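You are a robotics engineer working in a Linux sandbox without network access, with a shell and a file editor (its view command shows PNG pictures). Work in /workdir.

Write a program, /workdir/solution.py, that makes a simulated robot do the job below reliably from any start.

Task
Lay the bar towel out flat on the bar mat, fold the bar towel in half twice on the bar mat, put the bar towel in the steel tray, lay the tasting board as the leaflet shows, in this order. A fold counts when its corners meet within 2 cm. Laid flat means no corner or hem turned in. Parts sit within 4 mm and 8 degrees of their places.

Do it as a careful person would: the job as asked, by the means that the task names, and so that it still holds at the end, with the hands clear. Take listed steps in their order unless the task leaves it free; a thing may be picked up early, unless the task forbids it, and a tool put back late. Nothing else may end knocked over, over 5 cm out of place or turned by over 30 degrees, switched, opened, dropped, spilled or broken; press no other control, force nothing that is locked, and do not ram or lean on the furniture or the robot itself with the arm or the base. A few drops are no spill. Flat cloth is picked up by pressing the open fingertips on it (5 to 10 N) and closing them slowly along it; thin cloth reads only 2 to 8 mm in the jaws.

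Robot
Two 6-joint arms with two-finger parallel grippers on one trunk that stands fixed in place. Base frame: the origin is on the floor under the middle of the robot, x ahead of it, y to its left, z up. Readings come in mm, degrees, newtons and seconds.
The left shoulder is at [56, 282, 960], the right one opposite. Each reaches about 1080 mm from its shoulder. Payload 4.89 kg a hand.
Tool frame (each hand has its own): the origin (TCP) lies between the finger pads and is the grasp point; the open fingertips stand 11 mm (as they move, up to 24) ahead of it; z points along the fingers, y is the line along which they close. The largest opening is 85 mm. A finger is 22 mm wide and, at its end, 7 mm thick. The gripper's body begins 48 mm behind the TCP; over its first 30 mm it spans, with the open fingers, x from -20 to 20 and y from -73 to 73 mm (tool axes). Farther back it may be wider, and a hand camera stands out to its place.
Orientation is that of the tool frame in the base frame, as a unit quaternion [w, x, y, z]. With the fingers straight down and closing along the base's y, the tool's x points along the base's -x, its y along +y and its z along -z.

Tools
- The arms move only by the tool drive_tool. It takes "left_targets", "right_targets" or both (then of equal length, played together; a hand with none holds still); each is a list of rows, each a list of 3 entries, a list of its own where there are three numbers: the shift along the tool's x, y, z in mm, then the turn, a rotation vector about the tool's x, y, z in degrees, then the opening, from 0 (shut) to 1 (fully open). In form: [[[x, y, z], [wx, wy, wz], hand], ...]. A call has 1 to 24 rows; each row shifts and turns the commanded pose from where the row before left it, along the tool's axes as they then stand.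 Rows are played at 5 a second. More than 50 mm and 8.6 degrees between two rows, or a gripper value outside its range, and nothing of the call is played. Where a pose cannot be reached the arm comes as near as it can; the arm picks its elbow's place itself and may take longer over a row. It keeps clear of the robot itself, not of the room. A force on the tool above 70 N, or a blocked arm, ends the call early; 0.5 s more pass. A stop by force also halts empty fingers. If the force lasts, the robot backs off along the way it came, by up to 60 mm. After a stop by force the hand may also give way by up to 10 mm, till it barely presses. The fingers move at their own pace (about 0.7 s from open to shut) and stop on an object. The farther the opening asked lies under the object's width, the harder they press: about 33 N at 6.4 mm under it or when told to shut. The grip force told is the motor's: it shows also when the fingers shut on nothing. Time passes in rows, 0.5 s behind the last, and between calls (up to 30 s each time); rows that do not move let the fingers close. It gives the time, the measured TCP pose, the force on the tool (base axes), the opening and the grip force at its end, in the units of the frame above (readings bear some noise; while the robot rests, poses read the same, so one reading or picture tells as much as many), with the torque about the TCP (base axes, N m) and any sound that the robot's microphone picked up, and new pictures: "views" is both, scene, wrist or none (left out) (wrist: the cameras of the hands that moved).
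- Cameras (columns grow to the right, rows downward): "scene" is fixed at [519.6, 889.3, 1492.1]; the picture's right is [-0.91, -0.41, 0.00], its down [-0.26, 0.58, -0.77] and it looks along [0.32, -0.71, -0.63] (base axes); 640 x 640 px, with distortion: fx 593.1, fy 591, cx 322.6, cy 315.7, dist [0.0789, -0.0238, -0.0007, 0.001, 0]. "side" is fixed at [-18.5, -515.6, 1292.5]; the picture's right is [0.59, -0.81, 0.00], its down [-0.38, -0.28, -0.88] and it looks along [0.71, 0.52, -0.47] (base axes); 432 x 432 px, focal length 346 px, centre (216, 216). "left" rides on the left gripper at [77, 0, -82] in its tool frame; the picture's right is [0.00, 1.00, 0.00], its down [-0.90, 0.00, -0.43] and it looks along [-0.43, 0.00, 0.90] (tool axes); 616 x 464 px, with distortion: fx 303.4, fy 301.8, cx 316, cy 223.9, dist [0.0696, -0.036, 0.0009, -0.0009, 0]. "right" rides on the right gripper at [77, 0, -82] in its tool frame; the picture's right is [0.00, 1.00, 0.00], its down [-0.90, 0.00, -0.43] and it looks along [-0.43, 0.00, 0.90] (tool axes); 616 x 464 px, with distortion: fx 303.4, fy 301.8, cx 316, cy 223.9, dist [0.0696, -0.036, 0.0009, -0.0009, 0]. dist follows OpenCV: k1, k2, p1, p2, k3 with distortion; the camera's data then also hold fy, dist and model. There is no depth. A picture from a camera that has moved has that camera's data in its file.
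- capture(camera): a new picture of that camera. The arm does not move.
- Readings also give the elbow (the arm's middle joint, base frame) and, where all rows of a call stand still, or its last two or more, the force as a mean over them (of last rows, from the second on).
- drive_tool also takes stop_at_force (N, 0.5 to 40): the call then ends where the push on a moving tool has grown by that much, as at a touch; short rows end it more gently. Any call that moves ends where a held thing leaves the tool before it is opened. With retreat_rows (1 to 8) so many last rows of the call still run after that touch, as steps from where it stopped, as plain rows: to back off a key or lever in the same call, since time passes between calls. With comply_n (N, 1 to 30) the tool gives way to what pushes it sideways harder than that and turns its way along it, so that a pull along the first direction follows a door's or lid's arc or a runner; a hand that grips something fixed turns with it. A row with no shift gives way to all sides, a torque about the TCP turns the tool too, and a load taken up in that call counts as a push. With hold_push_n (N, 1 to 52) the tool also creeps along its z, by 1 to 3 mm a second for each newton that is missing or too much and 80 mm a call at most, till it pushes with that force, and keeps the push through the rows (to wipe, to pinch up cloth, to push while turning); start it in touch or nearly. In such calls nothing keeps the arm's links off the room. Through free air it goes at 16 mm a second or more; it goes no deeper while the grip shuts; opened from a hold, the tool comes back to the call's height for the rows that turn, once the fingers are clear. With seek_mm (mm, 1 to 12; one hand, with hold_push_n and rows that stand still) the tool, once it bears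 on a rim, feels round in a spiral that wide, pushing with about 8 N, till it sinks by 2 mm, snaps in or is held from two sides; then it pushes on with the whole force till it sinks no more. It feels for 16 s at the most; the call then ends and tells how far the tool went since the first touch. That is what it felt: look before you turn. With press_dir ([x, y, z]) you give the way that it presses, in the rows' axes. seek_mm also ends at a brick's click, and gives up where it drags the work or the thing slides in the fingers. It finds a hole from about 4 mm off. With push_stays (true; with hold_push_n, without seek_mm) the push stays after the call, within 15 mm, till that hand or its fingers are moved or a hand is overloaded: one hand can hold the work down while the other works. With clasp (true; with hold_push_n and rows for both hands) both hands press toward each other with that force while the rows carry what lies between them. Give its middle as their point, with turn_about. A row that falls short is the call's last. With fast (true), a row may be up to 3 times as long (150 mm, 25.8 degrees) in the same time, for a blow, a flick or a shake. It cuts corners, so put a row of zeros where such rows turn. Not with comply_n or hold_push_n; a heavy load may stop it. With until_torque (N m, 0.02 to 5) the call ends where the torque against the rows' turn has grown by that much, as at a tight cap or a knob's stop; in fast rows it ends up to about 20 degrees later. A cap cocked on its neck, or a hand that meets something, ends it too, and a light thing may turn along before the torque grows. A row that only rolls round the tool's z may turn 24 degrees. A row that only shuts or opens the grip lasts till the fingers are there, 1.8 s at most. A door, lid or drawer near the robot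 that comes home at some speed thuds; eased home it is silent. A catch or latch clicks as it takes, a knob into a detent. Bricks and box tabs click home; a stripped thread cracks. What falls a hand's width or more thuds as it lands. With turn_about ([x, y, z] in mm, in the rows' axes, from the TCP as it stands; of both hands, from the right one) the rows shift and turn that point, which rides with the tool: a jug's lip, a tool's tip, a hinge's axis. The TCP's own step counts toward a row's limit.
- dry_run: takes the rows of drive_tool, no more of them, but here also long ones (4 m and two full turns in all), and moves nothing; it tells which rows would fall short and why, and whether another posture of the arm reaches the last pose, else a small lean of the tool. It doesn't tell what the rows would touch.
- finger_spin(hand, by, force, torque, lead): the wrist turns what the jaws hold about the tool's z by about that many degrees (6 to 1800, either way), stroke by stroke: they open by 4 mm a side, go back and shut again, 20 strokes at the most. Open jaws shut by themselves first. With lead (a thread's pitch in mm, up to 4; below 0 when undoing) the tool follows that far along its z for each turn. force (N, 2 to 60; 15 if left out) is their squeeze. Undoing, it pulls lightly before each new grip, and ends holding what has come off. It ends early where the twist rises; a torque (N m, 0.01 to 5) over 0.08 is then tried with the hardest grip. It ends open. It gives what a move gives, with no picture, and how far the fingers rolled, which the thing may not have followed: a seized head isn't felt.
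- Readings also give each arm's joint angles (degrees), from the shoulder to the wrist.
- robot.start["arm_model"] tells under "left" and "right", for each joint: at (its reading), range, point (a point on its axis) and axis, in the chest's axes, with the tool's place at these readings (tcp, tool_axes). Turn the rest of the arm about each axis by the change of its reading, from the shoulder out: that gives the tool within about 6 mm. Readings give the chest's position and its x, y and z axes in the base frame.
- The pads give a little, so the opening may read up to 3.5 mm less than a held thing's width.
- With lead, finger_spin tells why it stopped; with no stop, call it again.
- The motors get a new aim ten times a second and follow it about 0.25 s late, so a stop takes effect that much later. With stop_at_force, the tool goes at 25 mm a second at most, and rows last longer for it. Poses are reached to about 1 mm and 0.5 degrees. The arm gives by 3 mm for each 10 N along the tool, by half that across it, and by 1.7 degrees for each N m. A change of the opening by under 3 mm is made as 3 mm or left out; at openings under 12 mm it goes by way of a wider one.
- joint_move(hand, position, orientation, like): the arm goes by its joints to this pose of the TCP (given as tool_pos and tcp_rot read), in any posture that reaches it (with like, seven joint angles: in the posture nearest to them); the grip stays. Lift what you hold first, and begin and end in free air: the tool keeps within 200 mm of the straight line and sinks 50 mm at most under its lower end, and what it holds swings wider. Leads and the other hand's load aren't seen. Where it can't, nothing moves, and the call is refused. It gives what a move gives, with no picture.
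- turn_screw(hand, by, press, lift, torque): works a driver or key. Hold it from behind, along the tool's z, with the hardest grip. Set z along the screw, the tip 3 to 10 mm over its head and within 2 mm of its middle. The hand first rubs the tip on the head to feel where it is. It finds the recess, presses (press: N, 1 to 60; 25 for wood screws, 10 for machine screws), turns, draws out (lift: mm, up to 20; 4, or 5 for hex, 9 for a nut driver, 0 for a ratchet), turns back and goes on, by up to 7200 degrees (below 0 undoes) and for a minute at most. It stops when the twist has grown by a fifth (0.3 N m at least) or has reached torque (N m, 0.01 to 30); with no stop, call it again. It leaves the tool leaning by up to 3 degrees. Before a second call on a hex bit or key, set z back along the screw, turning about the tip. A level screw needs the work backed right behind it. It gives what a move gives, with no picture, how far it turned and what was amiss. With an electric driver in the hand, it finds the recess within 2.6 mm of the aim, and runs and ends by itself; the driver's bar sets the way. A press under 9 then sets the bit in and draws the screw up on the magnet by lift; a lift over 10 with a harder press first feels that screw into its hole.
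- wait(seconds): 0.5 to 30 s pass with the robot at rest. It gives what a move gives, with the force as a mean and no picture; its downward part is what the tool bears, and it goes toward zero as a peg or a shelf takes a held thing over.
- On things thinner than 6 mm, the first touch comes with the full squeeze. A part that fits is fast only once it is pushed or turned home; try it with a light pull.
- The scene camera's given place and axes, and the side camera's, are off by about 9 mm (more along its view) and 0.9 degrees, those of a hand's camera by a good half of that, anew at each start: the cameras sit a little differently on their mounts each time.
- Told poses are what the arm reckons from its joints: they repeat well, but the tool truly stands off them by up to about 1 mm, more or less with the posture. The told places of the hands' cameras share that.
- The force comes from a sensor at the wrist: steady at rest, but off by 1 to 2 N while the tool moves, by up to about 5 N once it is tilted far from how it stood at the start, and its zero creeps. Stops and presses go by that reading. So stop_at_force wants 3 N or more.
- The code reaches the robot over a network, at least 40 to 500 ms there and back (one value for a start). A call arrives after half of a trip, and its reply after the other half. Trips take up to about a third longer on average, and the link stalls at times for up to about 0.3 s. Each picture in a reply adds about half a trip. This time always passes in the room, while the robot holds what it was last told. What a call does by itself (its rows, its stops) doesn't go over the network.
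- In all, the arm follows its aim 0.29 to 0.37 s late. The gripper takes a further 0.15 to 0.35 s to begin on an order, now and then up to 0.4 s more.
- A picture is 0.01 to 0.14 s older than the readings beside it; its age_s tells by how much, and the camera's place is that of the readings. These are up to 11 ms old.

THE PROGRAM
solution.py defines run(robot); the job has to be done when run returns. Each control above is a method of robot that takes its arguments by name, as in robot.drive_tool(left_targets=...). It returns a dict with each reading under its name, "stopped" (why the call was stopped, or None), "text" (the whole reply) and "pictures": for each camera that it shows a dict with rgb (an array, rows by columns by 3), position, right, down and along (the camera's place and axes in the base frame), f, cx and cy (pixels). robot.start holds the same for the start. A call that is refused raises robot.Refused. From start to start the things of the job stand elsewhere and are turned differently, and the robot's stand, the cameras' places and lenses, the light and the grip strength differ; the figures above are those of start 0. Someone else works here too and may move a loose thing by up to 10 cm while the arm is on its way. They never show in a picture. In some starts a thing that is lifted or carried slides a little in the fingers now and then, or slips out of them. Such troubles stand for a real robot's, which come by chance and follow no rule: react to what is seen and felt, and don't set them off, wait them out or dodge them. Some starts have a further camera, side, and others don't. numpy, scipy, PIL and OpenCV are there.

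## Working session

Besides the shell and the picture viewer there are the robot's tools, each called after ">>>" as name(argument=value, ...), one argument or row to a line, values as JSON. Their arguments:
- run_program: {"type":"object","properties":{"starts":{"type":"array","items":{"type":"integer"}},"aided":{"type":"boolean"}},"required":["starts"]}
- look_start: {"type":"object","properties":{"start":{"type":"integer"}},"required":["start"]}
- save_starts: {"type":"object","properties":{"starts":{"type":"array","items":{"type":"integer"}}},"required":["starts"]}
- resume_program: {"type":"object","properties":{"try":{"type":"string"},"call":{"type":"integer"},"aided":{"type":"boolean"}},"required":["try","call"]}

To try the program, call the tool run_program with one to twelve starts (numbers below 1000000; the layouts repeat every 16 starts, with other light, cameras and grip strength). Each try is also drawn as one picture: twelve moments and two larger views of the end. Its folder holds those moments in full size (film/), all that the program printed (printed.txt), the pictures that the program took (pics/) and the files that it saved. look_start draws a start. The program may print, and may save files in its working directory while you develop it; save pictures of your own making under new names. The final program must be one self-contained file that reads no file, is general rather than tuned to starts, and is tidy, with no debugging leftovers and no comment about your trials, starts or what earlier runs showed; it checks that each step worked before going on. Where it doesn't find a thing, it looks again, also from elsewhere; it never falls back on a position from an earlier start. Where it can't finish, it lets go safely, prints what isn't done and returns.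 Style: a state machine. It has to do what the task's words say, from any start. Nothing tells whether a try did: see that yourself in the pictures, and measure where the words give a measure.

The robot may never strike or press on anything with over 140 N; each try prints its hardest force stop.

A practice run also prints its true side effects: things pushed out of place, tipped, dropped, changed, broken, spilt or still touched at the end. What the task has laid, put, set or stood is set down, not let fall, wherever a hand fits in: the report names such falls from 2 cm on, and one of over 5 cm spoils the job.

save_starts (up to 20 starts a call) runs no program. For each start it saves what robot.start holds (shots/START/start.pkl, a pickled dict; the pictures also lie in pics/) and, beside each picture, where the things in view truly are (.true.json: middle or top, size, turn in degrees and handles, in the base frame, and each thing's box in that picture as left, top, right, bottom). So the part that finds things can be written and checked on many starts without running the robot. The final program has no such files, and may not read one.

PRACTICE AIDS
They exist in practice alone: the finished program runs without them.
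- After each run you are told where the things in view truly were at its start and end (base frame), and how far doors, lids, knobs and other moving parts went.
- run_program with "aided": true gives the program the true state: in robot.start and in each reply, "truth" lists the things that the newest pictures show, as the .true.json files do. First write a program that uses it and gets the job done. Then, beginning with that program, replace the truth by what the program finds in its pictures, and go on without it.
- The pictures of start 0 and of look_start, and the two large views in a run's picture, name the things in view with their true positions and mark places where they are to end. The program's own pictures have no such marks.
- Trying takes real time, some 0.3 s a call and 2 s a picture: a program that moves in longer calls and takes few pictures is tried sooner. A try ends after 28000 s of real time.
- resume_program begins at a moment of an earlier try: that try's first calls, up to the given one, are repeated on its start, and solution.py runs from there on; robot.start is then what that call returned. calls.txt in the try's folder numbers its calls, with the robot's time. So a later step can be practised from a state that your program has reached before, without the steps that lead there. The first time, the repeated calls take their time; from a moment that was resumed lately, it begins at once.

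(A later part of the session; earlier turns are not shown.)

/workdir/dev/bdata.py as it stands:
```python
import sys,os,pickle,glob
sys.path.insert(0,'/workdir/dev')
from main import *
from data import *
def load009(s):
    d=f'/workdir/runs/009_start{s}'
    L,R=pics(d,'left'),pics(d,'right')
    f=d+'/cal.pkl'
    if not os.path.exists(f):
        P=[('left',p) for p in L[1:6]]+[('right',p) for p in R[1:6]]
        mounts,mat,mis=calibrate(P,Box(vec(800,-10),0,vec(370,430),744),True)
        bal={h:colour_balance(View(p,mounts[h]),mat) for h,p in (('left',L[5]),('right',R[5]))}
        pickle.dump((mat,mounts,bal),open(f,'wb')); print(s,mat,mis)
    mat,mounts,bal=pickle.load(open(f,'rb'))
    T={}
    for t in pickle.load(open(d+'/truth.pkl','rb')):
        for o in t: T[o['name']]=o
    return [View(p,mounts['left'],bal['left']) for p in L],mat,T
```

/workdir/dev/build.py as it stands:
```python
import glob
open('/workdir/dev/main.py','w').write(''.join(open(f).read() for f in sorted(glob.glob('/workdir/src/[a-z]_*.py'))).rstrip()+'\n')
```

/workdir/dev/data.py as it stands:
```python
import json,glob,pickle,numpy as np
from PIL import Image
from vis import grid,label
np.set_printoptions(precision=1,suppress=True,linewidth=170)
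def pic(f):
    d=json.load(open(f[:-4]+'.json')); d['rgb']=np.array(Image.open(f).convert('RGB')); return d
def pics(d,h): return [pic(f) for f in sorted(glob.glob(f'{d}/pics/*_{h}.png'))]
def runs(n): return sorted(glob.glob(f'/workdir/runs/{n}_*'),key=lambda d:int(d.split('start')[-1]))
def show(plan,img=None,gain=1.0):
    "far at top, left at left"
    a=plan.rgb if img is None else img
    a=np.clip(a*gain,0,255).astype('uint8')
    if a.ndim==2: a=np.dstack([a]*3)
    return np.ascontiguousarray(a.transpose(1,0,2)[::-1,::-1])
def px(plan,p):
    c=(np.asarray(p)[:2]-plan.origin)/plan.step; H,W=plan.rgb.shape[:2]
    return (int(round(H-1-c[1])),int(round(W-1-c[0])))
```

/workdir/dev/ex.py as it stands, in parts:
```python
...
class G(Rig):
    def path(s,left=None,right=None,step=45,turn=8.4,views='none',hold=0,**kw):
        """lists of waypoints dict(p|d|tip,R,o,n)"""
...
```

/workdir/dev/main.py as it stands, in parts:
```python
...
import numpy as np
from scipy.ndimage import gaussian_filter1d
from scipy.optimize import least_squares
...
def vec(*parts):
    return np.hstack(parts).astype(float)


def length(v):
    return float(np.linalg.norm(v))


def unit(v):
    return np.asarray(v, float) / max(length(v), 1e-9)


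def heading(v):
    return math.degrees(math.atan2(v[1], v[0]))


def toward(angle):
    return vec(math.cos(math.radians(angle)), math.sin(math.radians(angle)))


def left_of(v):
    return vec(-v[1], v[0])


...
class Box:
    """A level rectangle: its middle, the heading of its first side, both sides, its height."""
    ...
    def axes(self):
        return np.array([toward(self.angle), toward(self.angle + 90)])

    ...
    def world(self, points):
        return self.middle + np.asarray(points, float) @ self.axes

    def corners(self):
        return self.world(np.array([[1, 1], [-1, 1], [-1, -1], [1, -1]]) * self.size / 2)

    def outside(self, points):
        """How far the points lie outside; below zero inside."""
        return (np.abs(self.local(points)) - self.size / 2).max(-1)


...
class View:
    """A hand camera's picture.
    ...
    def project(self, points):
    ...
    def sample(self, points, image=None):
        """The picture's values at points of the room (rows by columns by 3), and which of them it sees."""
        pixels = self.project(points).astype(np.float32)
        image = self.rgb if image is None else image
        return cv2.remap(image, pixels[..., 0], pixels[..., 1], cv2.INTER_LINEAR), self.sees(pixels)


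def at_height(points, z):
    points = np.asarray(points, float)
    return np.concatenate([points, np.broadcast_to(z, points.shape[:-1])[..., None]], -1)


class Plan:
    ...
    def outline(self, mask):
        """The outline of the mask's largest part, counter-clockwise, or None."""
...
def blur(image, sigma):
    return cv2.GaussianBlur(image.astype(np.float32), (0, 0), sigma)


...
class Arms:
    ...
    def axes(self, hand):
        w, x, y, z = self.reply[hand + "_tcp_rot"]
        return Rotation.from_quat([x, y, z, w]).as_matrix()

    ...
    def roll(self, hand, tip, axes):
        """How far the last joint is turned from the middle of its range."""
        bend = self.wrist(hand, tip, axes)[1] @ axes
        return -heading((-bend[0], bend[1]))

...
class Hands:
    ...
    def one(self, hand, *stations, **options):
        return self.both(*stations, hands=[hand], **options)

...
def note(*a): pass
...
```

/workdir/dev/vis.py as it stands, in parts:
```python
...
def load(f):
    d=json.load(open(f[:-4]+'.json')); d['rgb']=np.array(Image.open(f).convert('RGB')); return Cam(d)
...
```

View /workdir/view/m.png

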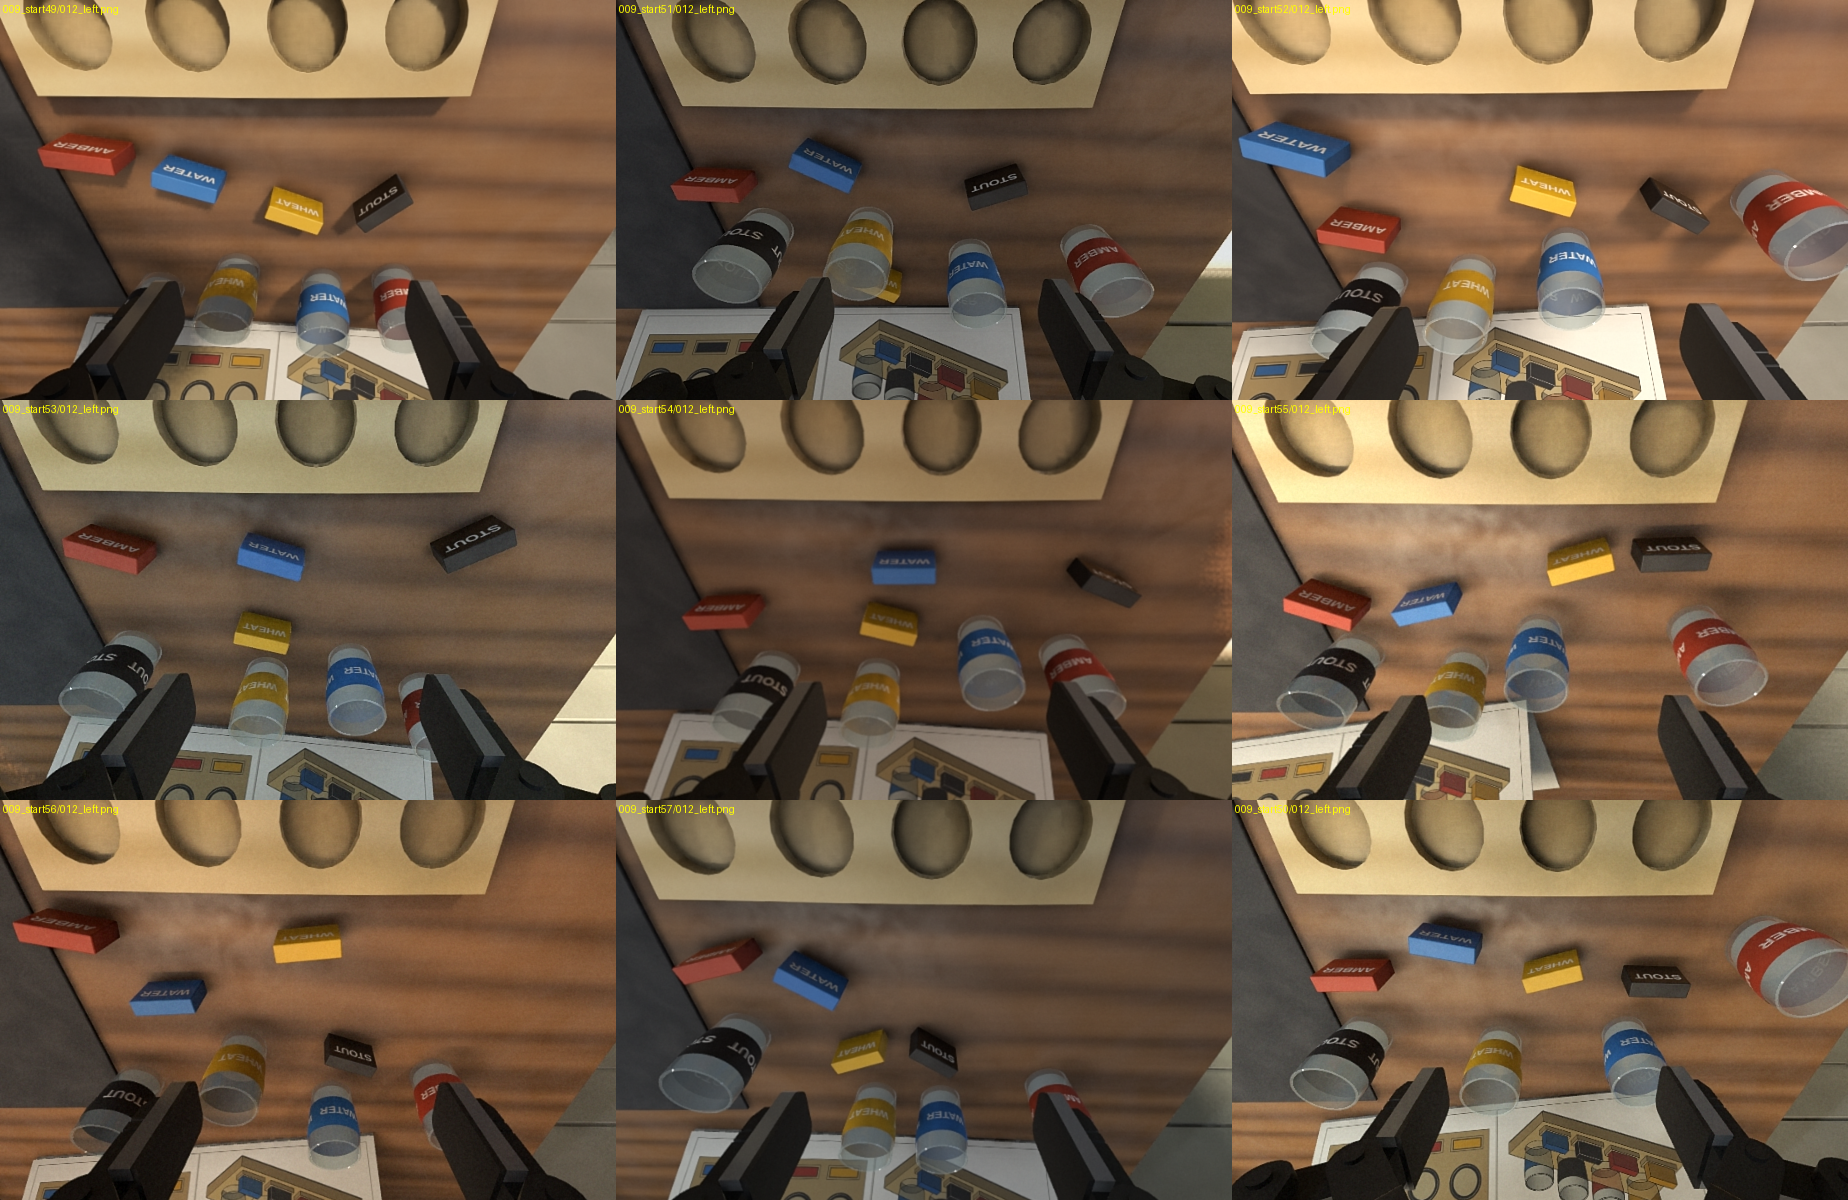

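```bash
cd /workdir; cat > /tmp/a.py <<'E'
import sys; sys.path.insert(0,'/workdir/dev')
from bdata import *
import collections
S=collections.defaultdict(list)
rows=[]
for s in range(48,58):
    V,mat,T=load009(s)
    for k in (6,7,8,9,10):
        v=V[k]
        def add(n,P):
            c,seen=v.sample(np.array(P,float).reshape(1,-1,3))
            if seen.all(): S[n].append(np.median(c[0],0))
        for n,o in T.items():
            if 'block' in n:
                c=vec(o['centre']); u=vec(toward(o['yaw']),0); w=vec(toward(o['yaw']+90),0); w*=np.sign(w@(v.position-c))
                add(n[:3]+'Btop',[c+u*a+(0,0,16) for a in (-15,-5,5,15)])
                if w@unit(v.position-c)>0.25: add(n[:3]+'Bside',[c+u*a+w*6.5+(0,0,-10) for a in (-15,-5,5,15)])
            if 'glass' in n:
                c=vec(o['centre']); h=heading(v.position-c)
                if unit(v.position-c)[2]<0.93:
                    add(n[:3]+'G',[c+vec(toward(h+a)*22,z) for a in (-40,-20,0,20,40) for z in (-8,8)])
                    add('pale',[c+vec(toward(h+a)*23,27) for a in (-40,-20,0,20,40)])
        add('mat',[(850+a,180,744) for a in range(0,50,10)])
        for y in (300,400,500): add('wood',[(775,y+a,740) for a in range(0,20,4)]); add('board',[(752,y-20+a,762) for a in range(0,20,4)])
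for n,L in sorted(S.items()):
    L=np.array(L); l=np.log(L+4); f=lambda a:'%5.2f %5.2f %5.2f'%tuple(np.percentile(a,[3,50,97]))
    print(f'{n:9s}',len(L),'| r-g',f(l[:,0]-l[:,1]),'| g-b',f(l[:,1]-l[:,2]),'| max',np.percentile(L.max(1),[3,50,97]))
ims=[]
for s,k,n in ((50,9,'red'),(52,9,'blue'),(55,9,'red'),(51,9,'black'),(53,10,'yellow'),(54,6,'blue'),(56,10,'yellow')):
    V,mat,T=load009(s); v=V[k]; c=vec(T[n+' taster glass']['centre']); u=v.project(c).astype(int)
    im=np.clip(v.rgb*1.3,0,255).astype('uint8'); Z=4
    im=cv2.resize(im,None,fx=Z,fy=Z,interpolation=cv2.INTER_CUBIC)
    for z,r in ((740,19),(756,21),(788,23),(812,23.5)):
        for a in range(0,360,15):
            p=(v.project(vec(c[:2]+toward(a)*r,z))+.5)*Z-.5; cv2.circle(im,tuple(p.round().astype(int)),1,(0,255,0),-1)
    ims.append(Image.fromarray(im).crop((u[0]*Z-250,u[1]*Z-250,u[0]*Z+250,u[1]*Z+250)).rotate(180))
M=Image.new('RGB',(2000,1000))
for i,m in enumerate(ims): M.paste(m,(i%4*500,i//4*500))
M.save('/workdir/view/m.png')
E
python3 /tmp/a.py
```

```text
blaBside  15 | r-g  0.25  0.35  0.45 | g-b  0.27  0.34  0.56 | max [11.5 28.8 46.6]
blaBtop   32 | r-g  0.02  0.04  0.06 | g-b  0.03  0.06  0.09 | max [43.8 59.7 75.9]
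blaG      29 | r-g  0.04  0.10  0.20 | g-b  0.01  0.10  0.20 | max [19.5 26.3 51.6]
bluBside  18 | r-g -0.68 -0.37  0.04 | g-b -0.52 -0.39 -0.16 | max [ 33.6  53.2 126.1]
bluBtop   34 | r-g -0.53 -0.43 -0.34 | g-b -0.44 -0.36 -0.32 | max [124.6 161.2 209.9]
bluG      35 | r-g -0.67 -0.47 -0.11 | g-b -0.46 -0.37 -0.04 | max [ 73.8  92.9 160.6]
board     94 | r-g  0.08  0.12  0.15 | g-b  0.25  0.32  0.37 | max [135.9 175.1 229. ]
mat       30 | r-g -0.01  0.01  0.05 | g-b -0.02  0.01  0.04 | max [40.3 54.9 77.2]
pale      102 | r-g -0.07 -0.02  0.13 | g-b -0.03  0.05  0.14 | max [ 78.9 104.6 142.6]
redBside  17 | r-g  0.51  0.91  1.16 | g-b  0.41  0.56  0.78 | max [ 43.2  58.4 123.9]
redBtop   26 | r-g  0.57  0.68  0.77 | g-b  0.16  0.19  0.24 | max [122.3 164.7 210.8]
redG      22 | r-g  0.13  0.66  0.93 | g-b  0.07  0.21  0.38 | max [ 75.8  88.4 132.7]
wood      98 | r-g  0.10  0.21  0.29 | g-b  0.13  0.21  0.32 | max [ 57.3  83.9 172. ]
yelBside  26 | r-g  0.03  0.28  0.34 | g-b  0.15  1.38  1.90 | max [ 50.6  79.9 178.1]
yelBtop   37 | r-g  0.19  0.23  0.27 | g-b  0.76  0.96  1.02 | max [150.8 190.2 240.5]
yelG      33 | r-g  0.11  0.24  0.33 | g-b  0.29  1.05  1.34 | max [ 82.1 107.6 188. ]
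```

View /workdir/view/m.png

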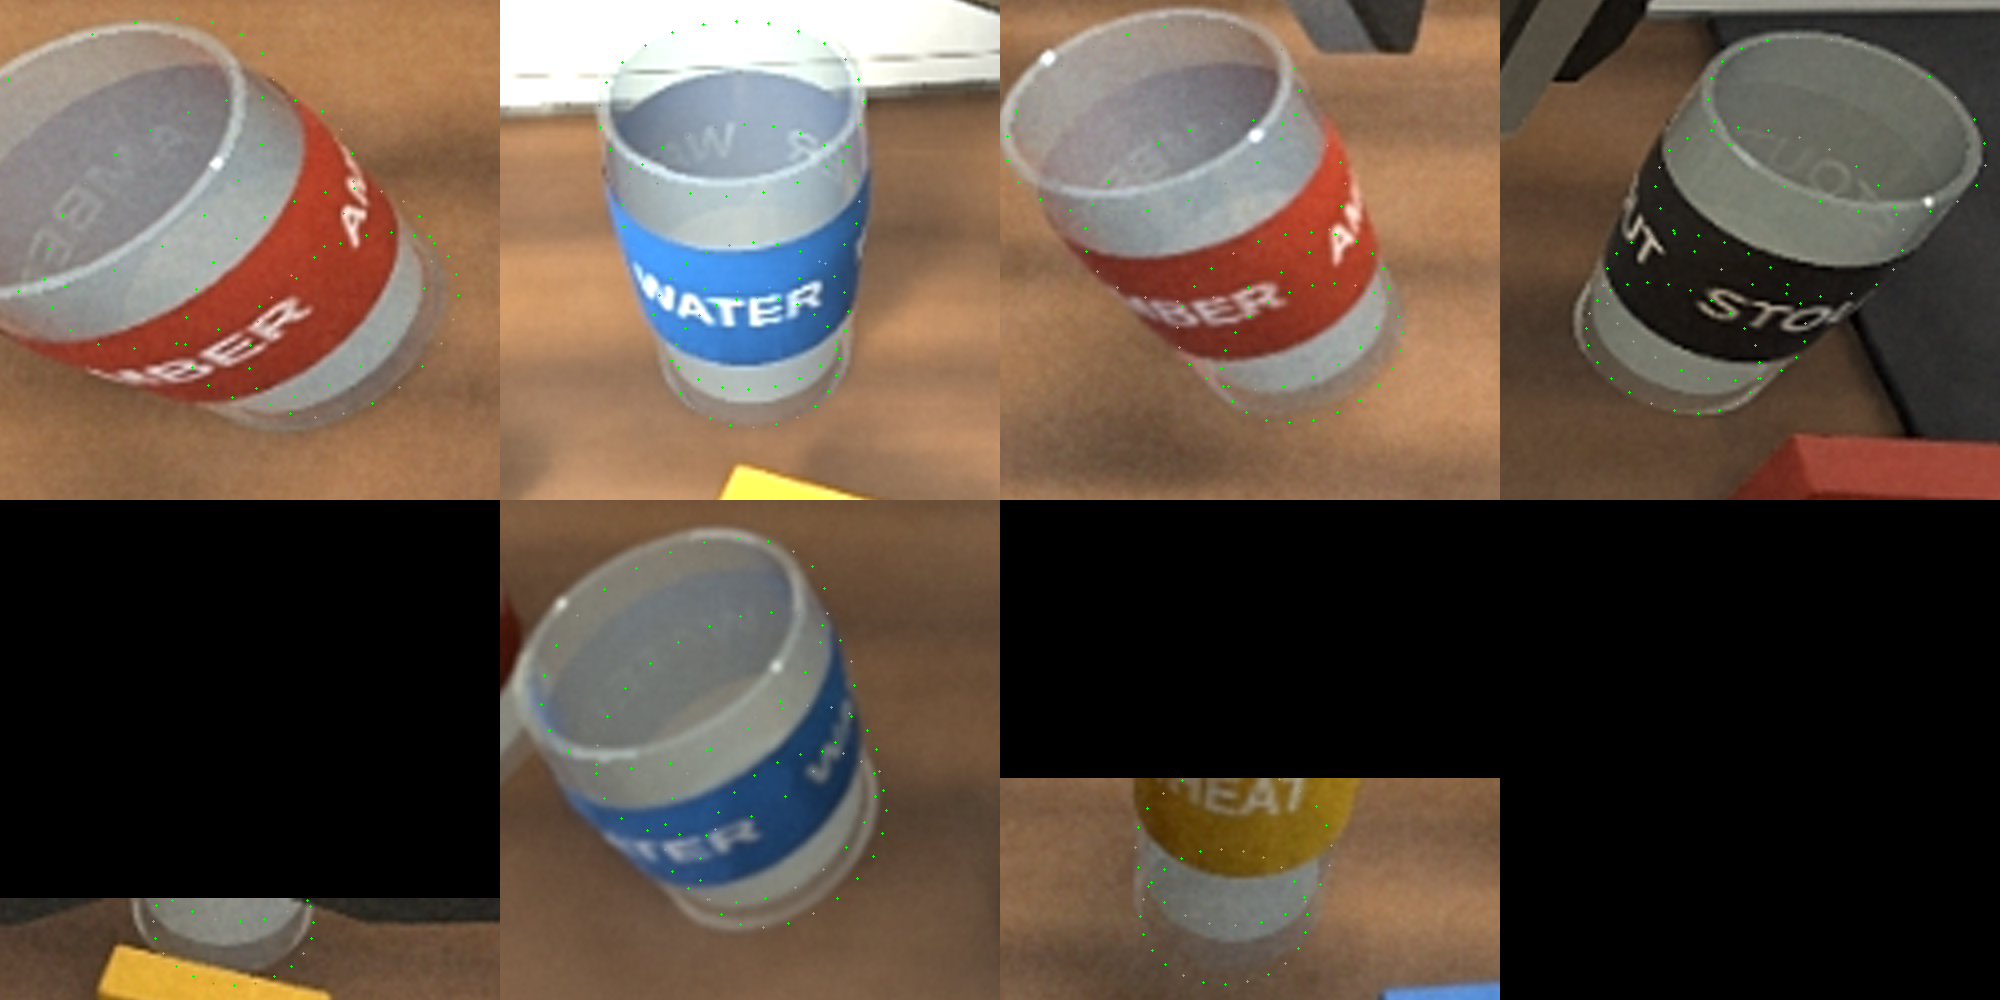

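```bash
cd /workdir; cat > src/i_things.py <<'E'
# ---------------------------------------------------------------- seeing rigid things

COLOURS = ("yellow", "red", "black", "blue")
BOARD_SIZE, BOARD_HEIGHT, SLOT_RIM = vec(110, 270), 22.0, 8.0
WELL_ROW, SLOT_ROW, WELL_DEPTH = 17.5, -37.0, 14.0
COLUMNS = vec(99, 33, -33, -99)
BLOCK_SIZE = vec(13, 45, 32)
GLASS_WIDTH, GLASS_HEIGHT = 47.0, 72.0
TRAY_SIZE, TRAY_HEIGHT = vec(190, 240), 22.0
MAT_THICKNESS = 4.0


def ramp(values, none, full):
    return np.clip((values - none) / (full - none), 0, 1)


def likeness(view, colour):
    """From 0 to 1 for each pixel: how much it looks like this colour."""
    red, green, blue = np.moveaxis(np.log(blur(view.rgb, 0.7) + 4), -1, 0)
    reddish, yellowish = red - green, green - blue
    wood = (np.abs(reddish - 0.22) < 0.1) & (np.abs(yellowish - 0.21) < 0.1)
    light = red - np.median(red[wood] if wood.any() else red)
    grey = ramp(np.hypot(reddish, yellowish), 0.24, 0.14)
    return {"yellow": lambda: ramp(yellowish - np.maximum(reddish, 0.25), 0.15, 0.5),
            "red": lambda: ramp(reddish, 0.36, 0.58) * ramp(yellowish - reddish, 0.1, -0.1),
            "blue": lambda: ramp(reddish + yellowish, -0.15, -0.5),
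            "black": lambda: np.maximum(ramp(light, -0.5, -0.9) * ramp(reddish, 0.7, 0.55) * ramp(yellowish, 0.9, 0.7)
                                        * ramp(yellowish, -0.2, -0.1), grey * ramp(light, 0.05, -0.15)),
            "beige": lambda: ramp(yellowish - reddish, 0.04, 0.14) * ramp(yellowish, 0.7, 0.55) * ramp(light, -0.1, 0.2),
            "steel": lambda: ramp(reddish + yellowish, 0.33, 0.2) * ramp(reddish, -0.25, -0.15),
            "bright": lambda: 2 * green}[colour]().astype(np.float32)


def ring(radius, z, middle=(0, 0)):
    return np.array([vec(middle + radius * toward(angle), z) for angle in range(0, 360, 12)])


def rectangle(size, z, middle=(0, 0)):
    return at_height(Box(vec(middle), 0, vec(size)).corners(), z)


def edges_of(faces, spacing=4.0):
    """Points along the edges of flat faces, which run counter-clockwise as seen from outside.

    Each comes with its edge's direction, its face's normal and that of the face beyond the edge, if there is one.
    """
    normals = [unit(np.cross(face[1] - face[0], face[2] - face[1])) for face in faces]
    sides = {(tuple(a), tuple(b)): normal
             for face, normal in zip(faces, normals) for a, b in zip(face, np.roll(face, -1, 0))}
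    rows = []
    for (a, b), normal in sides.items():
        run = vec(b) - a
        count = max(round(length(run) / spacing), 1)
        rows += [(a + run * (i + 0.5) / count, unit(run), normal, sides.get((b, a), np.zeros(3))) for i in range(count)]
    return np.array(rows)


def hole(face):
    """The edges of a hole of this outline."""
    return edges_of([face]) * np.array([1, -1, 1, 1])[:, None]


def walls(lower, upper):
    return [np.array([lower[i - 1], lower[i], upper[i], upper[i - 1]]) for i in range(len(lower))]


GLASS = edges_of(walls(ring(22.3, 20), ring(23.7, 52)), 5)
BLOCK = edges_of(walls(rectangle(BLOCK_SIZE[:2], 0), rectangle(BLOCK_SIZE[:2], BLOCK_SIZE[2]))
                 + [rectangle(BLOCK_SIZE[:2], BLOCK_SIZE[2]), rectangle(BLOCK_SIZE[:2], 0)[::-1]])
TRAY = edges_of([rectangle(TRAY_SIZE, TRAY_HEIGHT)], 10)
BOARD = edges_of([rectangle(BOARD_SIZE, BOARD_HEIGHT)], 8)
SEATS = np.vstack([BOARD] + [hole(ring(22.5, BOARD_HEIGHT, (WELL_ROW, y))) for y in COLUMNS]
                  + [hole(rectangle(BLOCK_SIZE[:2] + 2, BOARD_HEIGHT + SLOT_RIM, (SLOT_ROW, y))) for y in COLUMNS])


def grid(*ranges):
    return np.array(list(itertools.product(*ranges)), float)


def standing(places, z):
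    """Origins and axes of things that stand at rows of (x, y, heading)."""
    return at_height(places[:, :2], z), Rotation.from_rotvec(places[:, 2:] * (0, 0, 1), degrees=True).as_matrix()


class Matcher:
    """Tells how well views show a thing of a given outline and colour in one pose or another."""

    def __init__(self, views, edges, colour):
        self.views, self.edges = views, edges
        self.images = [np.dstack([likeness(view, colour), np.log(blur(view.rgb, 0.7) + 12)]) for view in views]

    def scores(self, origins, axes, reach):
        """From 0 to 1 for each pose: the contrast across its outline, `reach` to either side of it."""
        offsets, tangents, faces, beyond = np.einsum("pij,nkj->kpni", axes, self.edges)
        points = origins[:, None] + offsets
        total, count, whole = 0.0, 0.0, 0.0
        for view, image in zip(self.views, self.images):
            sight = view.position - points
            shown = ((faces * sight).sum(-1) > 0) & ((beyond * sight).sum(-1) <= 0)
            outward = np.cross(tangents, sight)
            outward *= reach / np.linalg.norm(outward, axis=-1, keepdims=True)
            (inner, seen), (outer, _) = view.sample(points - outward, image), view.sample(points + outward, image)
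            change = inner - outer
            contrast = 0.7 * np.tanh(1.5 * change[..., 0]) / np.tanh(1.5)
            contrast += 0.3 * np.tanh(2 * np.linalg.norm(change[..., 1:], axis=-1))
            total += (contrast * (shown & seen)).sum(1)
            count += (shown & seen).sum(1)
            whole += shown.mean(0).sum() / len(self.views)
        return total / np.maximum(count + 1, whole * min(0.6 * len(self.views), 1.5))

    def refine(self, poses_of, start, spans, costs=0.0):
        """The best values near `start`, by ever finer grids, and their score. Each unit of change has its cost."""
        best, steps = vec(start), vec(spans) / 2
        while True:
            tried = best + grid(*[np.arange(-2, 3) * step if step else [0] for step in steps])
            scores = self.scores(*poses_of(tried), max(steps[:2].max(), 0.8)) - (np.abs(tried - start) * costs).sum(1)
            best, steps = tried[scores.argmax()], steps / 2
            if steps[:2].max() < 0.08:
                return best, float(self.scores(*poses_of(best[None]), 2.0)[0])

    def settle(self, place, z, spans):
        """The best (x, y, heading) near a place for a thing that stands at the height z, and its score."""
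        return self.refine(lambda places: standing(places, z), place, spans)

    def search(self, area, z, step, angles):
        """The same for a whole area: the places whose middle shows the colour are tried at all headings."""
        spots = area.world(grid(*[np.arange(-side / 2, side / 2, step) for side in area.size]))
        middle = at_height(spots, z + self.edges[:, 0, 2].mean())[None]
        shown = [(colours[0, :, 0], seen[0]) for colours, seen in map(View.sample, self.views, [middle] * 9, self.images)]
        share = sum(colour * seen for colour, seen in shown) / (sum(seen for _, seen in shown) + 0.3)
        spots = spots[share > 0.3]
        if not len(spots):
            return vec(area.middle, 0), 0.0
        places = np.array([vec(spot, angle) for spot in spots for angle in angles])
        scores = np.concatenate([self.scores(*standing(places[i:i + 500], z), step) for i in range(0, len(places), 500)])
        spans = (step, step, angles[1] - angles[0] if len(angles) > 1 else 0)
        return self.settle(places[scores.argmax()], z, spans)
E
python3 dev/build.py; cat > /tmp/a.py <<'E'
import sys,time; sys.path.insert(0,'/workdir/dev')
from bdata import *
for s in range(48,58):
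    V,mat,T=load009(s); out=[]; t0=time.time()
    for n,o in T.items():
        if 'block' in n or 'glass' in n:
            g='glass' in n
            m=Matcher([V[6],V[7],V[8]],GLASS if g else BLOCK,n.split()[0])
            q,sc=m.settle(vec(o['centre'][:2],0 if g else o['yaw']+90),740,(4,4,0 if g else 8))
            e=q-vec(o['centre'][:2],0 if g else o['yaw']+90)
            out.append(f"{n[:3]}{'G' if g else 'B'} {e[0]:4.1f} {e[1]:4.1f}{'' if g else ' %2.0f'%e[2]} {sc:.2f}")
    print(s,' | '.join(out),round(time.time()-t0,1))
    print('   board',*[(lambda q,sc:f'{q-(705,370,0)} {sc:.2f}')(*Matcher([V[k]],SEATS,'bright').settle(vec(705,370,0),740,(4,4,2))) for k in (10,11,12)])
E
python3 /tmp/a.py
```

```text
48 yelG  1.9  0.9 0.64 | yelB  0.4  1.9  0 0.93 | redG  0.1  2.2 0.40 | redB  0.2  0.8  1 0.93 | blaG  2.0  0.4 0.63 | blaB  0.1  1.5  1 0.71 | bluG  2.2  3.9 0.69 | bluB  0.2  1.5  0 0.93 0.8
   board [1.5 1.1 0.1] 1.00 [1.2 1.2 0.1] 1.03 [1.6 1.1 0.1] 1.01
49 yelG  2.4  2.8 0.65 | yelB -0.6  3.5 -0 0.92 | redG  3.4  6.1 0.68 | redB  0.4  1.2 -0 0.88 | blaG  2.9  1.2 0.61 | blaB -1.1  4.0  4 0.78 | bluG  3.2  5.2 0.66 | bluB  0.2  2.5  1 0.97 0.8
   board [0.9 2.4 0.1] 1.00 [0.6 2.9 0.1] 0.99 [0.9 2.5 0.1] 0.99
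50 yelG  0.1  3.0 0.62 | yelB -2.1  3.2  0 0.92 | redG -1.1  3.0 0.37 | redB -1.8  2.2  2 0.89 | blaG -0.1  0.6 0.61 | blaB -2.1  3.0 -1 0.73 | bluG  0.1  5.6 0.69 | bluB -1.4  2.8  2 0.84 0.8
   board [-0.8  2.   0.1] 0.94 [-0.6  2.4  0.1] 1.00 [-0.5  2.   0.1] 0.97
51 yelG  1.4  2.0 0.70 | yelB  1.0  3.5  0 0.76 | redG  1.1  7.0 0.74 | redB -0.2  1.4  0 0.92 | blaG  0.6  0.8 0.69 | blaB -0.6  2.6 -1 0.77 | bluG  1.8  4.8 0.78 | bluB -0.2  2.2  2 0.94 0.8
   board [0.9 2.8 0.1] 1.03 [0.9 3.1 0.1] 1.04 [0.9 2.4 0.1] 1.03
52 yelG  2.4  0.4 0.67 | yelB -0.8  0.6  0 0.96 | redG  0.5  2.9 0.43 | redB  0.4  0.0  1 0.94 | blaG  2.5 -1.4 0.78 | blaB -0.8  2.1  2 0.68 | bluG  1.6  3.0 0.71 | bluB -0.4 -1.8 -0 0.83 0.7
   board [ 0.8 -0.1  0.1] 0.97 [0.6 1.  0.2] 0.99 [1.2 0.9 0.2] 1.00
53 yelG  3.5  2.2 0.76 | yelB  0.9  2.2  1 0.96 | redG  3.9  5.5 0.74 | redB  0.6  2.0  1 0.93 | blaG  1.6  0.9 0.69 | blaB -0.1  3.5 -2 0.79 | bluG  2.9  4.4 0.79 | bluB  0.1  2.6  1 0.86 0.7
   board [1.4 2.2 0.1] 1.03 [1.5 2.5 0.1] 1.04 [1.8 2.4 0.1] 1.02
54 yelG  5.2  2.4 0.65 | yelB  1.1  2.0  1 0.92 | redG  4.2  7.8 0.62 | redB  1.5 -0.1  0 0.91 | blaG  5.4 -0.9 0.66 | blaB  1.6  3.1 -1 0.71 | bluG  3.2  6.5 0.65 | bluB  2.1  3.5  0 0.87 0.8
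   board [2.5 2.5 0. ] 0.97 [2.8 2.9 0.1] 0.99 [3.1 1.2 0.1] 1.00
55 yelG  4.4  0.4 0.70 | yelB  1.2  0.5  0 0.86 | redG  4.2  5.9 0.59 | redB  1.5 -0.4  1 0.94 | blaG  3.0 -0.6 0.55 | blaB  1.5  1.6  0 0.67 | bluG  2.9  2.6 0.68 | bluB  1.5  0.9  1 0.90 0.7
   board [ 2.6  0.6 -0.1] 0.93 [ 2.6  0.6 -0.1] 0.99 [2.5 0.4 0. ] 0.96
56 yelG  3.2  0.2 0.64 | yelB  1.2  0.2  0 0.93 | redG  5.8  6.1 0.64 | redB  0.2 -1.9 -1 0.82 | blaG  4.5 -2.4 0.42 | blaB  1.5  1.1 -2 0.83 | bluG  5.5  3.2 0.67 | bluB  1.5 -1.2  2 0.83 0.7
   board [ 3.4 -0.6 -0.1] 0.94 [ 3.1 -0.9  0.1] 0.95 [ 3.5 -1.2 -0.1] 0.95
57 yelG  3.8  2.1 0.77 | yelB -0.4  1.6  0 0.94 | redG  3.6  5.0 0.69 | redB -0.6 -0.4 -0 0.89 | blaG  0.5 -0.1 0.61 | blaB -0.1  1.1 -2 0.73 | bluG  3.1  3.2 0.64 | bluB -0.4  0.8  0 0.96 0.8
   board [ 0.1  1.  -0.1] 0.98 [0.1 1.6 0. ] 1.03 [0.2 0.9 0. ] 1.00
```

```bash
cd /workdir; cat > /tmp/a.py <<'E'
import sys,time; sys.path.insert(0,'/workdir/dev')
from bdata import *
from scipy.optimize import minimize
for d in sorted(glob.glob('/workdir/runs/031_*')):
    mat,mo,_=pickle.load(open(d+'/cal.pkl','rb')); print(d[-2:],mat.middle,mat.size,round(mat.z,1),mo['left'])
for s in (48,51,52,53,55,57):
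    V,mat,T=load009(s)
    for col in ('blue','yellow'):
        o=T[col+' taster glass']
        m=Matcher([V[6],V[7],V[8],V[9],V[2],V[3]],GLASS,col)
        def f(q):
            m.edges=edges_of(walls(ring(q[2],q[3]),ring(q[4],q[5])),5)
            return -m.scores(*standing(np.array([[q[0],q[1],0]]),740),1.2)[0]
        q0=vec(vec(o['centre'][:2])+1,21.5,20,23.5,54)
        r=minimize(f,q0,method='Nelder-Mead',options=dict(initial_simplex=q0+np.vstack([np.zeros(6),np.eye(6)*1.5]),maxfev=250))
        print(s,col,r.x[:2]-o['centre'][:2],r.x[2:],round(r.fun,2))
for s in (48,51,52,53,55,57):
    V,mat,T=load009(s)
    m=Matcher([V[10],V[11],V[12]],SEATS,'bright')
    def f(q):
        C=vec(1.5,.5,-.5,-1.5)*q[3]
        m.edges=np.vstack([edges_of([rectangle(BOARD_SIZE, q[4])], 8)] + [hole(ring(q[5], q[4], (q[6], y))) for y in C] + [hole(rectangle(q[7:9], q[9], (q[10], y))) for y in C])
        return -m.scores(*standing(np.array([q[:3]]),740),.7)[0]
    q0=vec(706,371,0,66,22,22.5,17.5,15,47,30,-37)
    r=minimize(f,q0,method='Nelder-Mead',options=dict(initial_simplex=q0+np.vstack([np.zeros(11),np.eye(11)*.6]),maxfev=700))
    print(s,r.x,round(r.fun,2))
E
python3 /tmp/a.py
```

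```text
84 [799.2 -10.6] [366.2 427.3] 743.5 [ 0.6 -1.4 -5.3  0.6  0.1  0.3]
85 [799.5  -8.9] [367.9 428.7] 743.5 [ -0.5   0.9 -13.5  -0.3   0.    0.3]
86 [799.1  -8.8] [366.3 427.5] 744.0 [ 1.   1.7  1.2  0.2 -0.2  0.1]
87 [799.6 -10.7] [366.3 428.4] 743.6 [ 2.4  5.6 -7.7  0.4  0.8 -0.3]
88 [799.8 -10.7] [367.4 429.3] 743.9 [-3.2 -1.5  1.6  0.5  0.2 -0.6]
89 [800.8  -9.5] [367.  427.5] 743.7 [-1.3  3.4  7.1 -0.2 -0.4 -0.4]
90 [800.1  -9.6] [367.7 429.1] 743.6 [ 3.6 -3.2 -5.5  0.2 -0.1 -0.5]
91 [800.7 -10.6] [368.  429.3] 744.0 [ -1.6   0.2 -15.   -0.3  -0.2  -0.5]
92 [801.  -10.5] [367.6 428.3] 743.7 [ 0.8  0.6  6.2  0.4  0.1 -0.1]
93 [800.7 -10. ] [367.2 427.4] 744.0 [ 2.  -0.6  2.5 -0.1  0.4 -0.1]
94 [799.7  -8.9] [367.3 429.3] 743.5 [ 2.1 -0.7 -2.2  0.4 -0.1 -0.1]
95 [799.6 -11. ] [368.8 430.1] 743.6 [-0.9 -1.2  5.   0.5  0.4 -0.4]
48 blue [-0.1  2.1] [21.2 22.5 24.9 59.7] -0.79
48 yellow [0.5 0.8] [21.8 24.1 25.3 59.5] -0.68
51 blue [-0.5  3.3] [21.6 23.1 25.2 59.4] -0.78
51 yellow [0.1 2.5] [22.7 25.1 25.2 58.5] -0.7
52 blue [0.2 0.9] [22.3 24.8 24.5 59.7] -0.72
52 yellow [-0.5  0.6] [21.6 25.2 25.6 61.5] -0.7
53 blue [1.7 3. ] [22.4 23.  23.1 54.5] -0.76
53 yellow [1.4 2.6] [22.1 24.  25.8 59.1] -0.77
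55 blue [1.1 1. ] [21.3 20.7 23.2 55.9] -0.71
55 yellow [2. 0.] [22.2 25.1 24.  55.8] -0.75
57 blue [-1.2  1.2] [21.3 24.1 25.3 60.9] -0.83
57 yellow [-0.4  1.2] [21.6 24.9 23.8 57.2] -0.72
48 [705.5 371.2   0.   66.1  23.6  22.4  18.3  14.1  46.1  31.1 -35.8] -0.97
51 [704.7 372.8   0.1  66.   23.5  22.4  18.4  14.2  45.9  31.1 -35.6] -1.01
52 [704.8 370.8   0.1  66.2  24.2  22.5  18.3  14.4  46.3  31.7 -35.7] -0.95
53 [705.5 372.4   0.1  66.2  23.   22.5  18.3  14.4  46.6  30.4 -35.8] -1.01
55 [706.5 370.6  -0.1  66.1  23.1  22.5  18.3  14.4  46.5  30.8 -35.7] -0.95
57 [703.9 371.3  -0.   66.   24.2  22.4  18.2  14.3  46.1  31.7 -35.7] -0.97
```

```bash
cd /workdir; python3 - <<'E'
import re
p='src/i_things.py'; s=open(p).read()
s=s.replace("vec(110, 270), 22.0, 8.0","vec(110, 270), 22.5, 7.5").replace("17.5, -37.0, 14.0","18.0, -36.0, 14.0")
s=s.replace("ring(22.3, 20), ring(23.7, 52)","ring(21.8, 23), ring(24.0, 57)").replace("BLOCK_SIZE[:2] + 2, BOARD","BLOCK_SIZE[:2] + 1.5, BOARD")
s+='''

def order_on_leaflet(view):
    """The colours of the name blocks in the leaflet's view from above, from the robot's left; or None."""
    images = {colour: likeness(view, colour) for colour in COLOURS}
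    blobs = []
    for colour in ("yellow", "red", "blue"):
        _, _, stats, middles = cv2.connectedComponentsWithStats((images[colour] > 0.5).astype(np.uint8))
        blobs += [(colour, middle) for (_, _, wide, high, area), middle in zip(stats, middles)
                  if 40 < area < 1500 and wide > 1.5 * high]
    along = np.linspace(-0.22, 0.22, 7)
    best, order = 0.6, None
    for (first, a), (second, b) in itertools.combinations(blobs, 2):
        for row in itertools.permutations(COLOURS) if first != second else ():
            pitch = (b - a) / (row.index(second) - row.index(first))
            if not 15 < pitch[0] < 90 or abs(pitch[1]) > 0.6 * pitch[0]:
                continue
            marks = []
            for i, colour in enumerate(row):
                middle = a + (i - row.index(first)) * pitch
                inside = middle + along[:, None] * pitch
                around = np.vstack([inside + 0.25 * left_of(pitch), inside - 0.25 * left_of(pitch),
                                    middle + 0.5 * np.array([pitch, -pitch])])
                inner, outer = (map_coordinates(images[colour], pixels.T[::-1], order=1) for pixels in (inside, around))
                marks.append(inner.mean() - outer.mean())
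            if min(marks) > best:
                best, order = min(marks), row if view.axes[0, 1] < 0 else row[::-1]
    note('leaflet', best, order)
    return order
'''
open(p,'w').write(s)
p='src/a_geometry.py'; s=open(p).read()
s=s.replace("import gaussian_filter1d","import gaussian_filter1d, map_coordinates")
open(p,'w').write(s)
E
python3 dev/build.py; cat > /tmp/a.py <<'E'
import sys,time; sys.path.insert(0,'/workdir/dev')
from bdata import *
import main
main.note=lambda *a: print('   ',a[1].__round__(2),end='')
for s in range(48,58):
    V,mat,T=load009(s); out=[]; t0=time.time()
    for k in (1,6,7,9): print('',''.join(c[:2] for c in order_on_leaflet(V[k]) or ''),end='')
    print()
    for n,o in T.items():
        if 'block' in n or 'glass' in n:
            g='glass' in n
            m=Matcher([V[7],V[8]],GLASS if g else BLOCK,n.split()[0])
            q,sc=m.search(Box(vec(890,370),0,vec(260,600)),740,4,[0] if g else np.arange(-90,90,15))
            e=q-vec(o['centre'][:2],0 if g else o['yaw']+90)
            out.append(f"{n[:3]}{'G' if g else 'B'} {e[0]:4.1f} {e[1]:4.1f}{'' if g else ' %2.0f'%e[2]} {sc:.2f}")
    print(s,' | '.join(out),round(time.time()-t0,1)); t0=time.time()
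    print('   board',*Matcher([V[1]],BOARD,'beige').search(Box(vec(750,400),0,vec(300,400)),740,8,np.arange(-42,45,6)),round(time.time()-t0,1))
    R=[View(p,pickle.load(open(f'/workdir/runs/009_start{s}/cal.pkl','rb'))[1]['right'],pickle.load(open(f'/workdir/runs/009_start{s}/cal.pkl','rb'))[2]['right']) for p in pics(f'/workdir/runs/009_start{s}','right')]
    print('   tray',*Matcher([R[1],R[2]],TRAY,'steel').search(Box(vec(760,-400),0,vec(300,240)),740,8,np.arange(-42,45,6)),round(time.time()-t0,1))
E
python3 /tmp/a.py
```

```text
    0.95 yereblbl    1.0 yereblbl    0.76 yereblbl    0.6 
48 yelG -38.0 82.2 0.32 | yelB  0.6  1.9  1 0.91 | redG 56.8 -319.6 0.41 | redB  0.5  0.8  1 0.93 | blaG  0.6  1.5 0.67 | blaB  0.2  1.6 -0 0.70 | bluG -10.2  3.5 0.21 | bluB  0.2  1.6  0 0.92 5.5
   board [704.8 372.    0. ] 0.8375527162798071 0.3
   tray [ 724.6 -373.9   -0.3] 0.7005892450820151 1.1
    0.89 yereblbl    0.73 yereblbl    0.98 yereblbl    0.6 
49 yelG -78.2 63.2 0.23 | yelB -0.1  3.0  0 0.94 | redG  1.0  4.2 0.75 | redB  0.4  1.2 -0 0.91 | blaG -5.2 14.5 0.28 | blaB  0.2  3.2  3 0.80 | bluG -122.9 -102.5 0.32 | bluB  0.2  2.5  1 0.97 5.7
   board [705.  371.8   0.3] 0.6220398451526847 0.4
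   tray [ 724.6 -374.1    0. ] 0.8374823147966739 1.2
    1.0 yereblbl    1.0 yereblbl    1.0 yereblbl    0.6 
50 yelG -97.9 37.4 0.20 | yelB -2.0  2.6  1 0.93 | redG 15.6 -307.6 0.19 | redB -1.4  2.2  1 0.89 | blaG -1.6  1.4 0.64 | blaB -1.6  2.9  1 0.66 | bluG -1.2  2.6 0.78 | bluB -1.4  2.8  2 0.84 5.5
   board [703.1 372.4   0.1] 0.9576318344717142 0.4
   tray [ 725.2 -374.4    0.2] 0.6871589912025562 1.1
    1.0 yereblbl    1.0 yereblbl    0.6     0.6 
51 yelG 65.8  4.4 0.32 | yelB  1.2  3.5  1 0.86 | redG -0.4  3.4 0.76 | redB  0.0  1.5 -0 0.91 | blaG 39.4 -54.8 0.18 | blaB -0.1  2.6 -1 0.72 | bluG -99.2 -120.6 0.42 | bluB -0.2  2.2  1 0.94 5.0
   board [704.6 371.9   0. ] 0.906808154838397 0.4
   tray [ 725.5 -373.9   -0.2] 0.7885405400481144 1.1
    1.0 yereblbl    0.99 yereblbl    0.6     0.6 
52 yelG  0.8 -0.2 0.75 | yelB -0.5  0.5 -0 0.96 | redG 24.0 -308.0 0.29 | redB  0.8 -0.2  1 0.93 | blaG  0.1 -0.6 0.79 | blaB -0.1  1.9  0 0.63 | bluG -98.0 -173.1 0.23 | bluB -0.4 -1.8 -0 0.96 5.1
   board [705.1 369.6   0.1] 0.6447033733290647 0.4
   tray [ 725.  -376.5   -0.1] 0.6325369194421665 1.1
    0.99 yereblbl    1.0 yereblbl    1.0 yereblbl    0.6 
53 yelG -56.5  2.4 0.33 | yelB  1.1  2.0  1 0.95 | redG -168.0 -228.1 0.30 | redB  0.6  2.0  1 0.93 | blaG  0.2  2.6 0.76 | blaB -0.1  3.5 -2 0.79 | bluG  0.8  1.8 0.77 | bluB  0.1  2.6  1 0.86 5.2
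   board [705.1 371.6   0.1] 0.9209752725413446 0.3
   tray [ 727.  -374.8    0.3] 0.752348219206444 1.1
    0.96 yereblbl    1.0 yereblbl    0.6     0.6 
54 yelG -69.0 22.1 0.26 | yelB  1.5  1.5  0 0.92 | redG  2.0  4.8 0.65 | redB  2.1 -0.2  0 0.89 | blaG  3.1  0.5 0.79 | blaB  1.6  3.1 -1 0.79 | bluG  1.5  2.8 0.77 | bluB  2.1  3.5  0 0.86 5.0
   board [706.9 370.5   0. ] 0.6150458274141116 0.4
   tray [ 725.6 -374.4   -0.2] 0.7386472789829345 1.1
    0.84 yereblbl    1.0 yereblbl    0.6     0.6 
55 yelG -123.0 86.0 0.20 | yelB  1.2  0.5  0 0.86 | redG -30.8 -294.0 0.36 | redB  1.6 -0.5  2 0.92 | blaG  1.9  0.6 0.60 | blaB  1.5  1.6  0 0.67 | bluG -37.0 -84.0 0.20 | bluB  1.6  0.9  1 0.89 5.3
   board [706.6 371.8  -0.1] 0.9098198009306923 0.3
   tray [ 726.9 -374.2   -0.1] 0.6463481453763105 1.1
    0.94 yereblbl    1.0 yereblbl    0.6     0.6 
56 yelG  1.8  0.2 0.75 | yelB  1.2  0.2  1 0.93 | redG  3.9  2.9 0.68 | redB  0.2 -2.0 -1 0.94 | blaG  2.0 -0.8 0.47 | blaB  2.0  0.8 -2 0.80 | bluG -122.5 -127.4 0.23 | bluB  1.9 -0.9  2 0.82 5.5
   board [704.6 374.    0.2] 0.7276011963150737 0.4
   tray [ 724.4 -374.5   -0.1] 0.6976955004604753 1.1
    0.98 yereblbl    1.0 yereblbl    1.0 yereblbl    0.6 
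57 yelG -80.1 -4.9 0.28 | yelB  0.0  1.5  1 0.93 | redG -148.8 -269.0 0.26 | redB -0.5 -0.5  0 0.89 | blaG -0.1  0.1 0.74 | blaB  0.5  0.8 -2 0.79 | bluG -148.6 -103.9 0.38 | bluB -0.1  0.9  1 0.95 5.2
   board [703.9 371.1  -0.1] 0.9419116967899249 0.3
   tray [ 723.8 -375.     0. ] 0.7978914241118894 1.1
```

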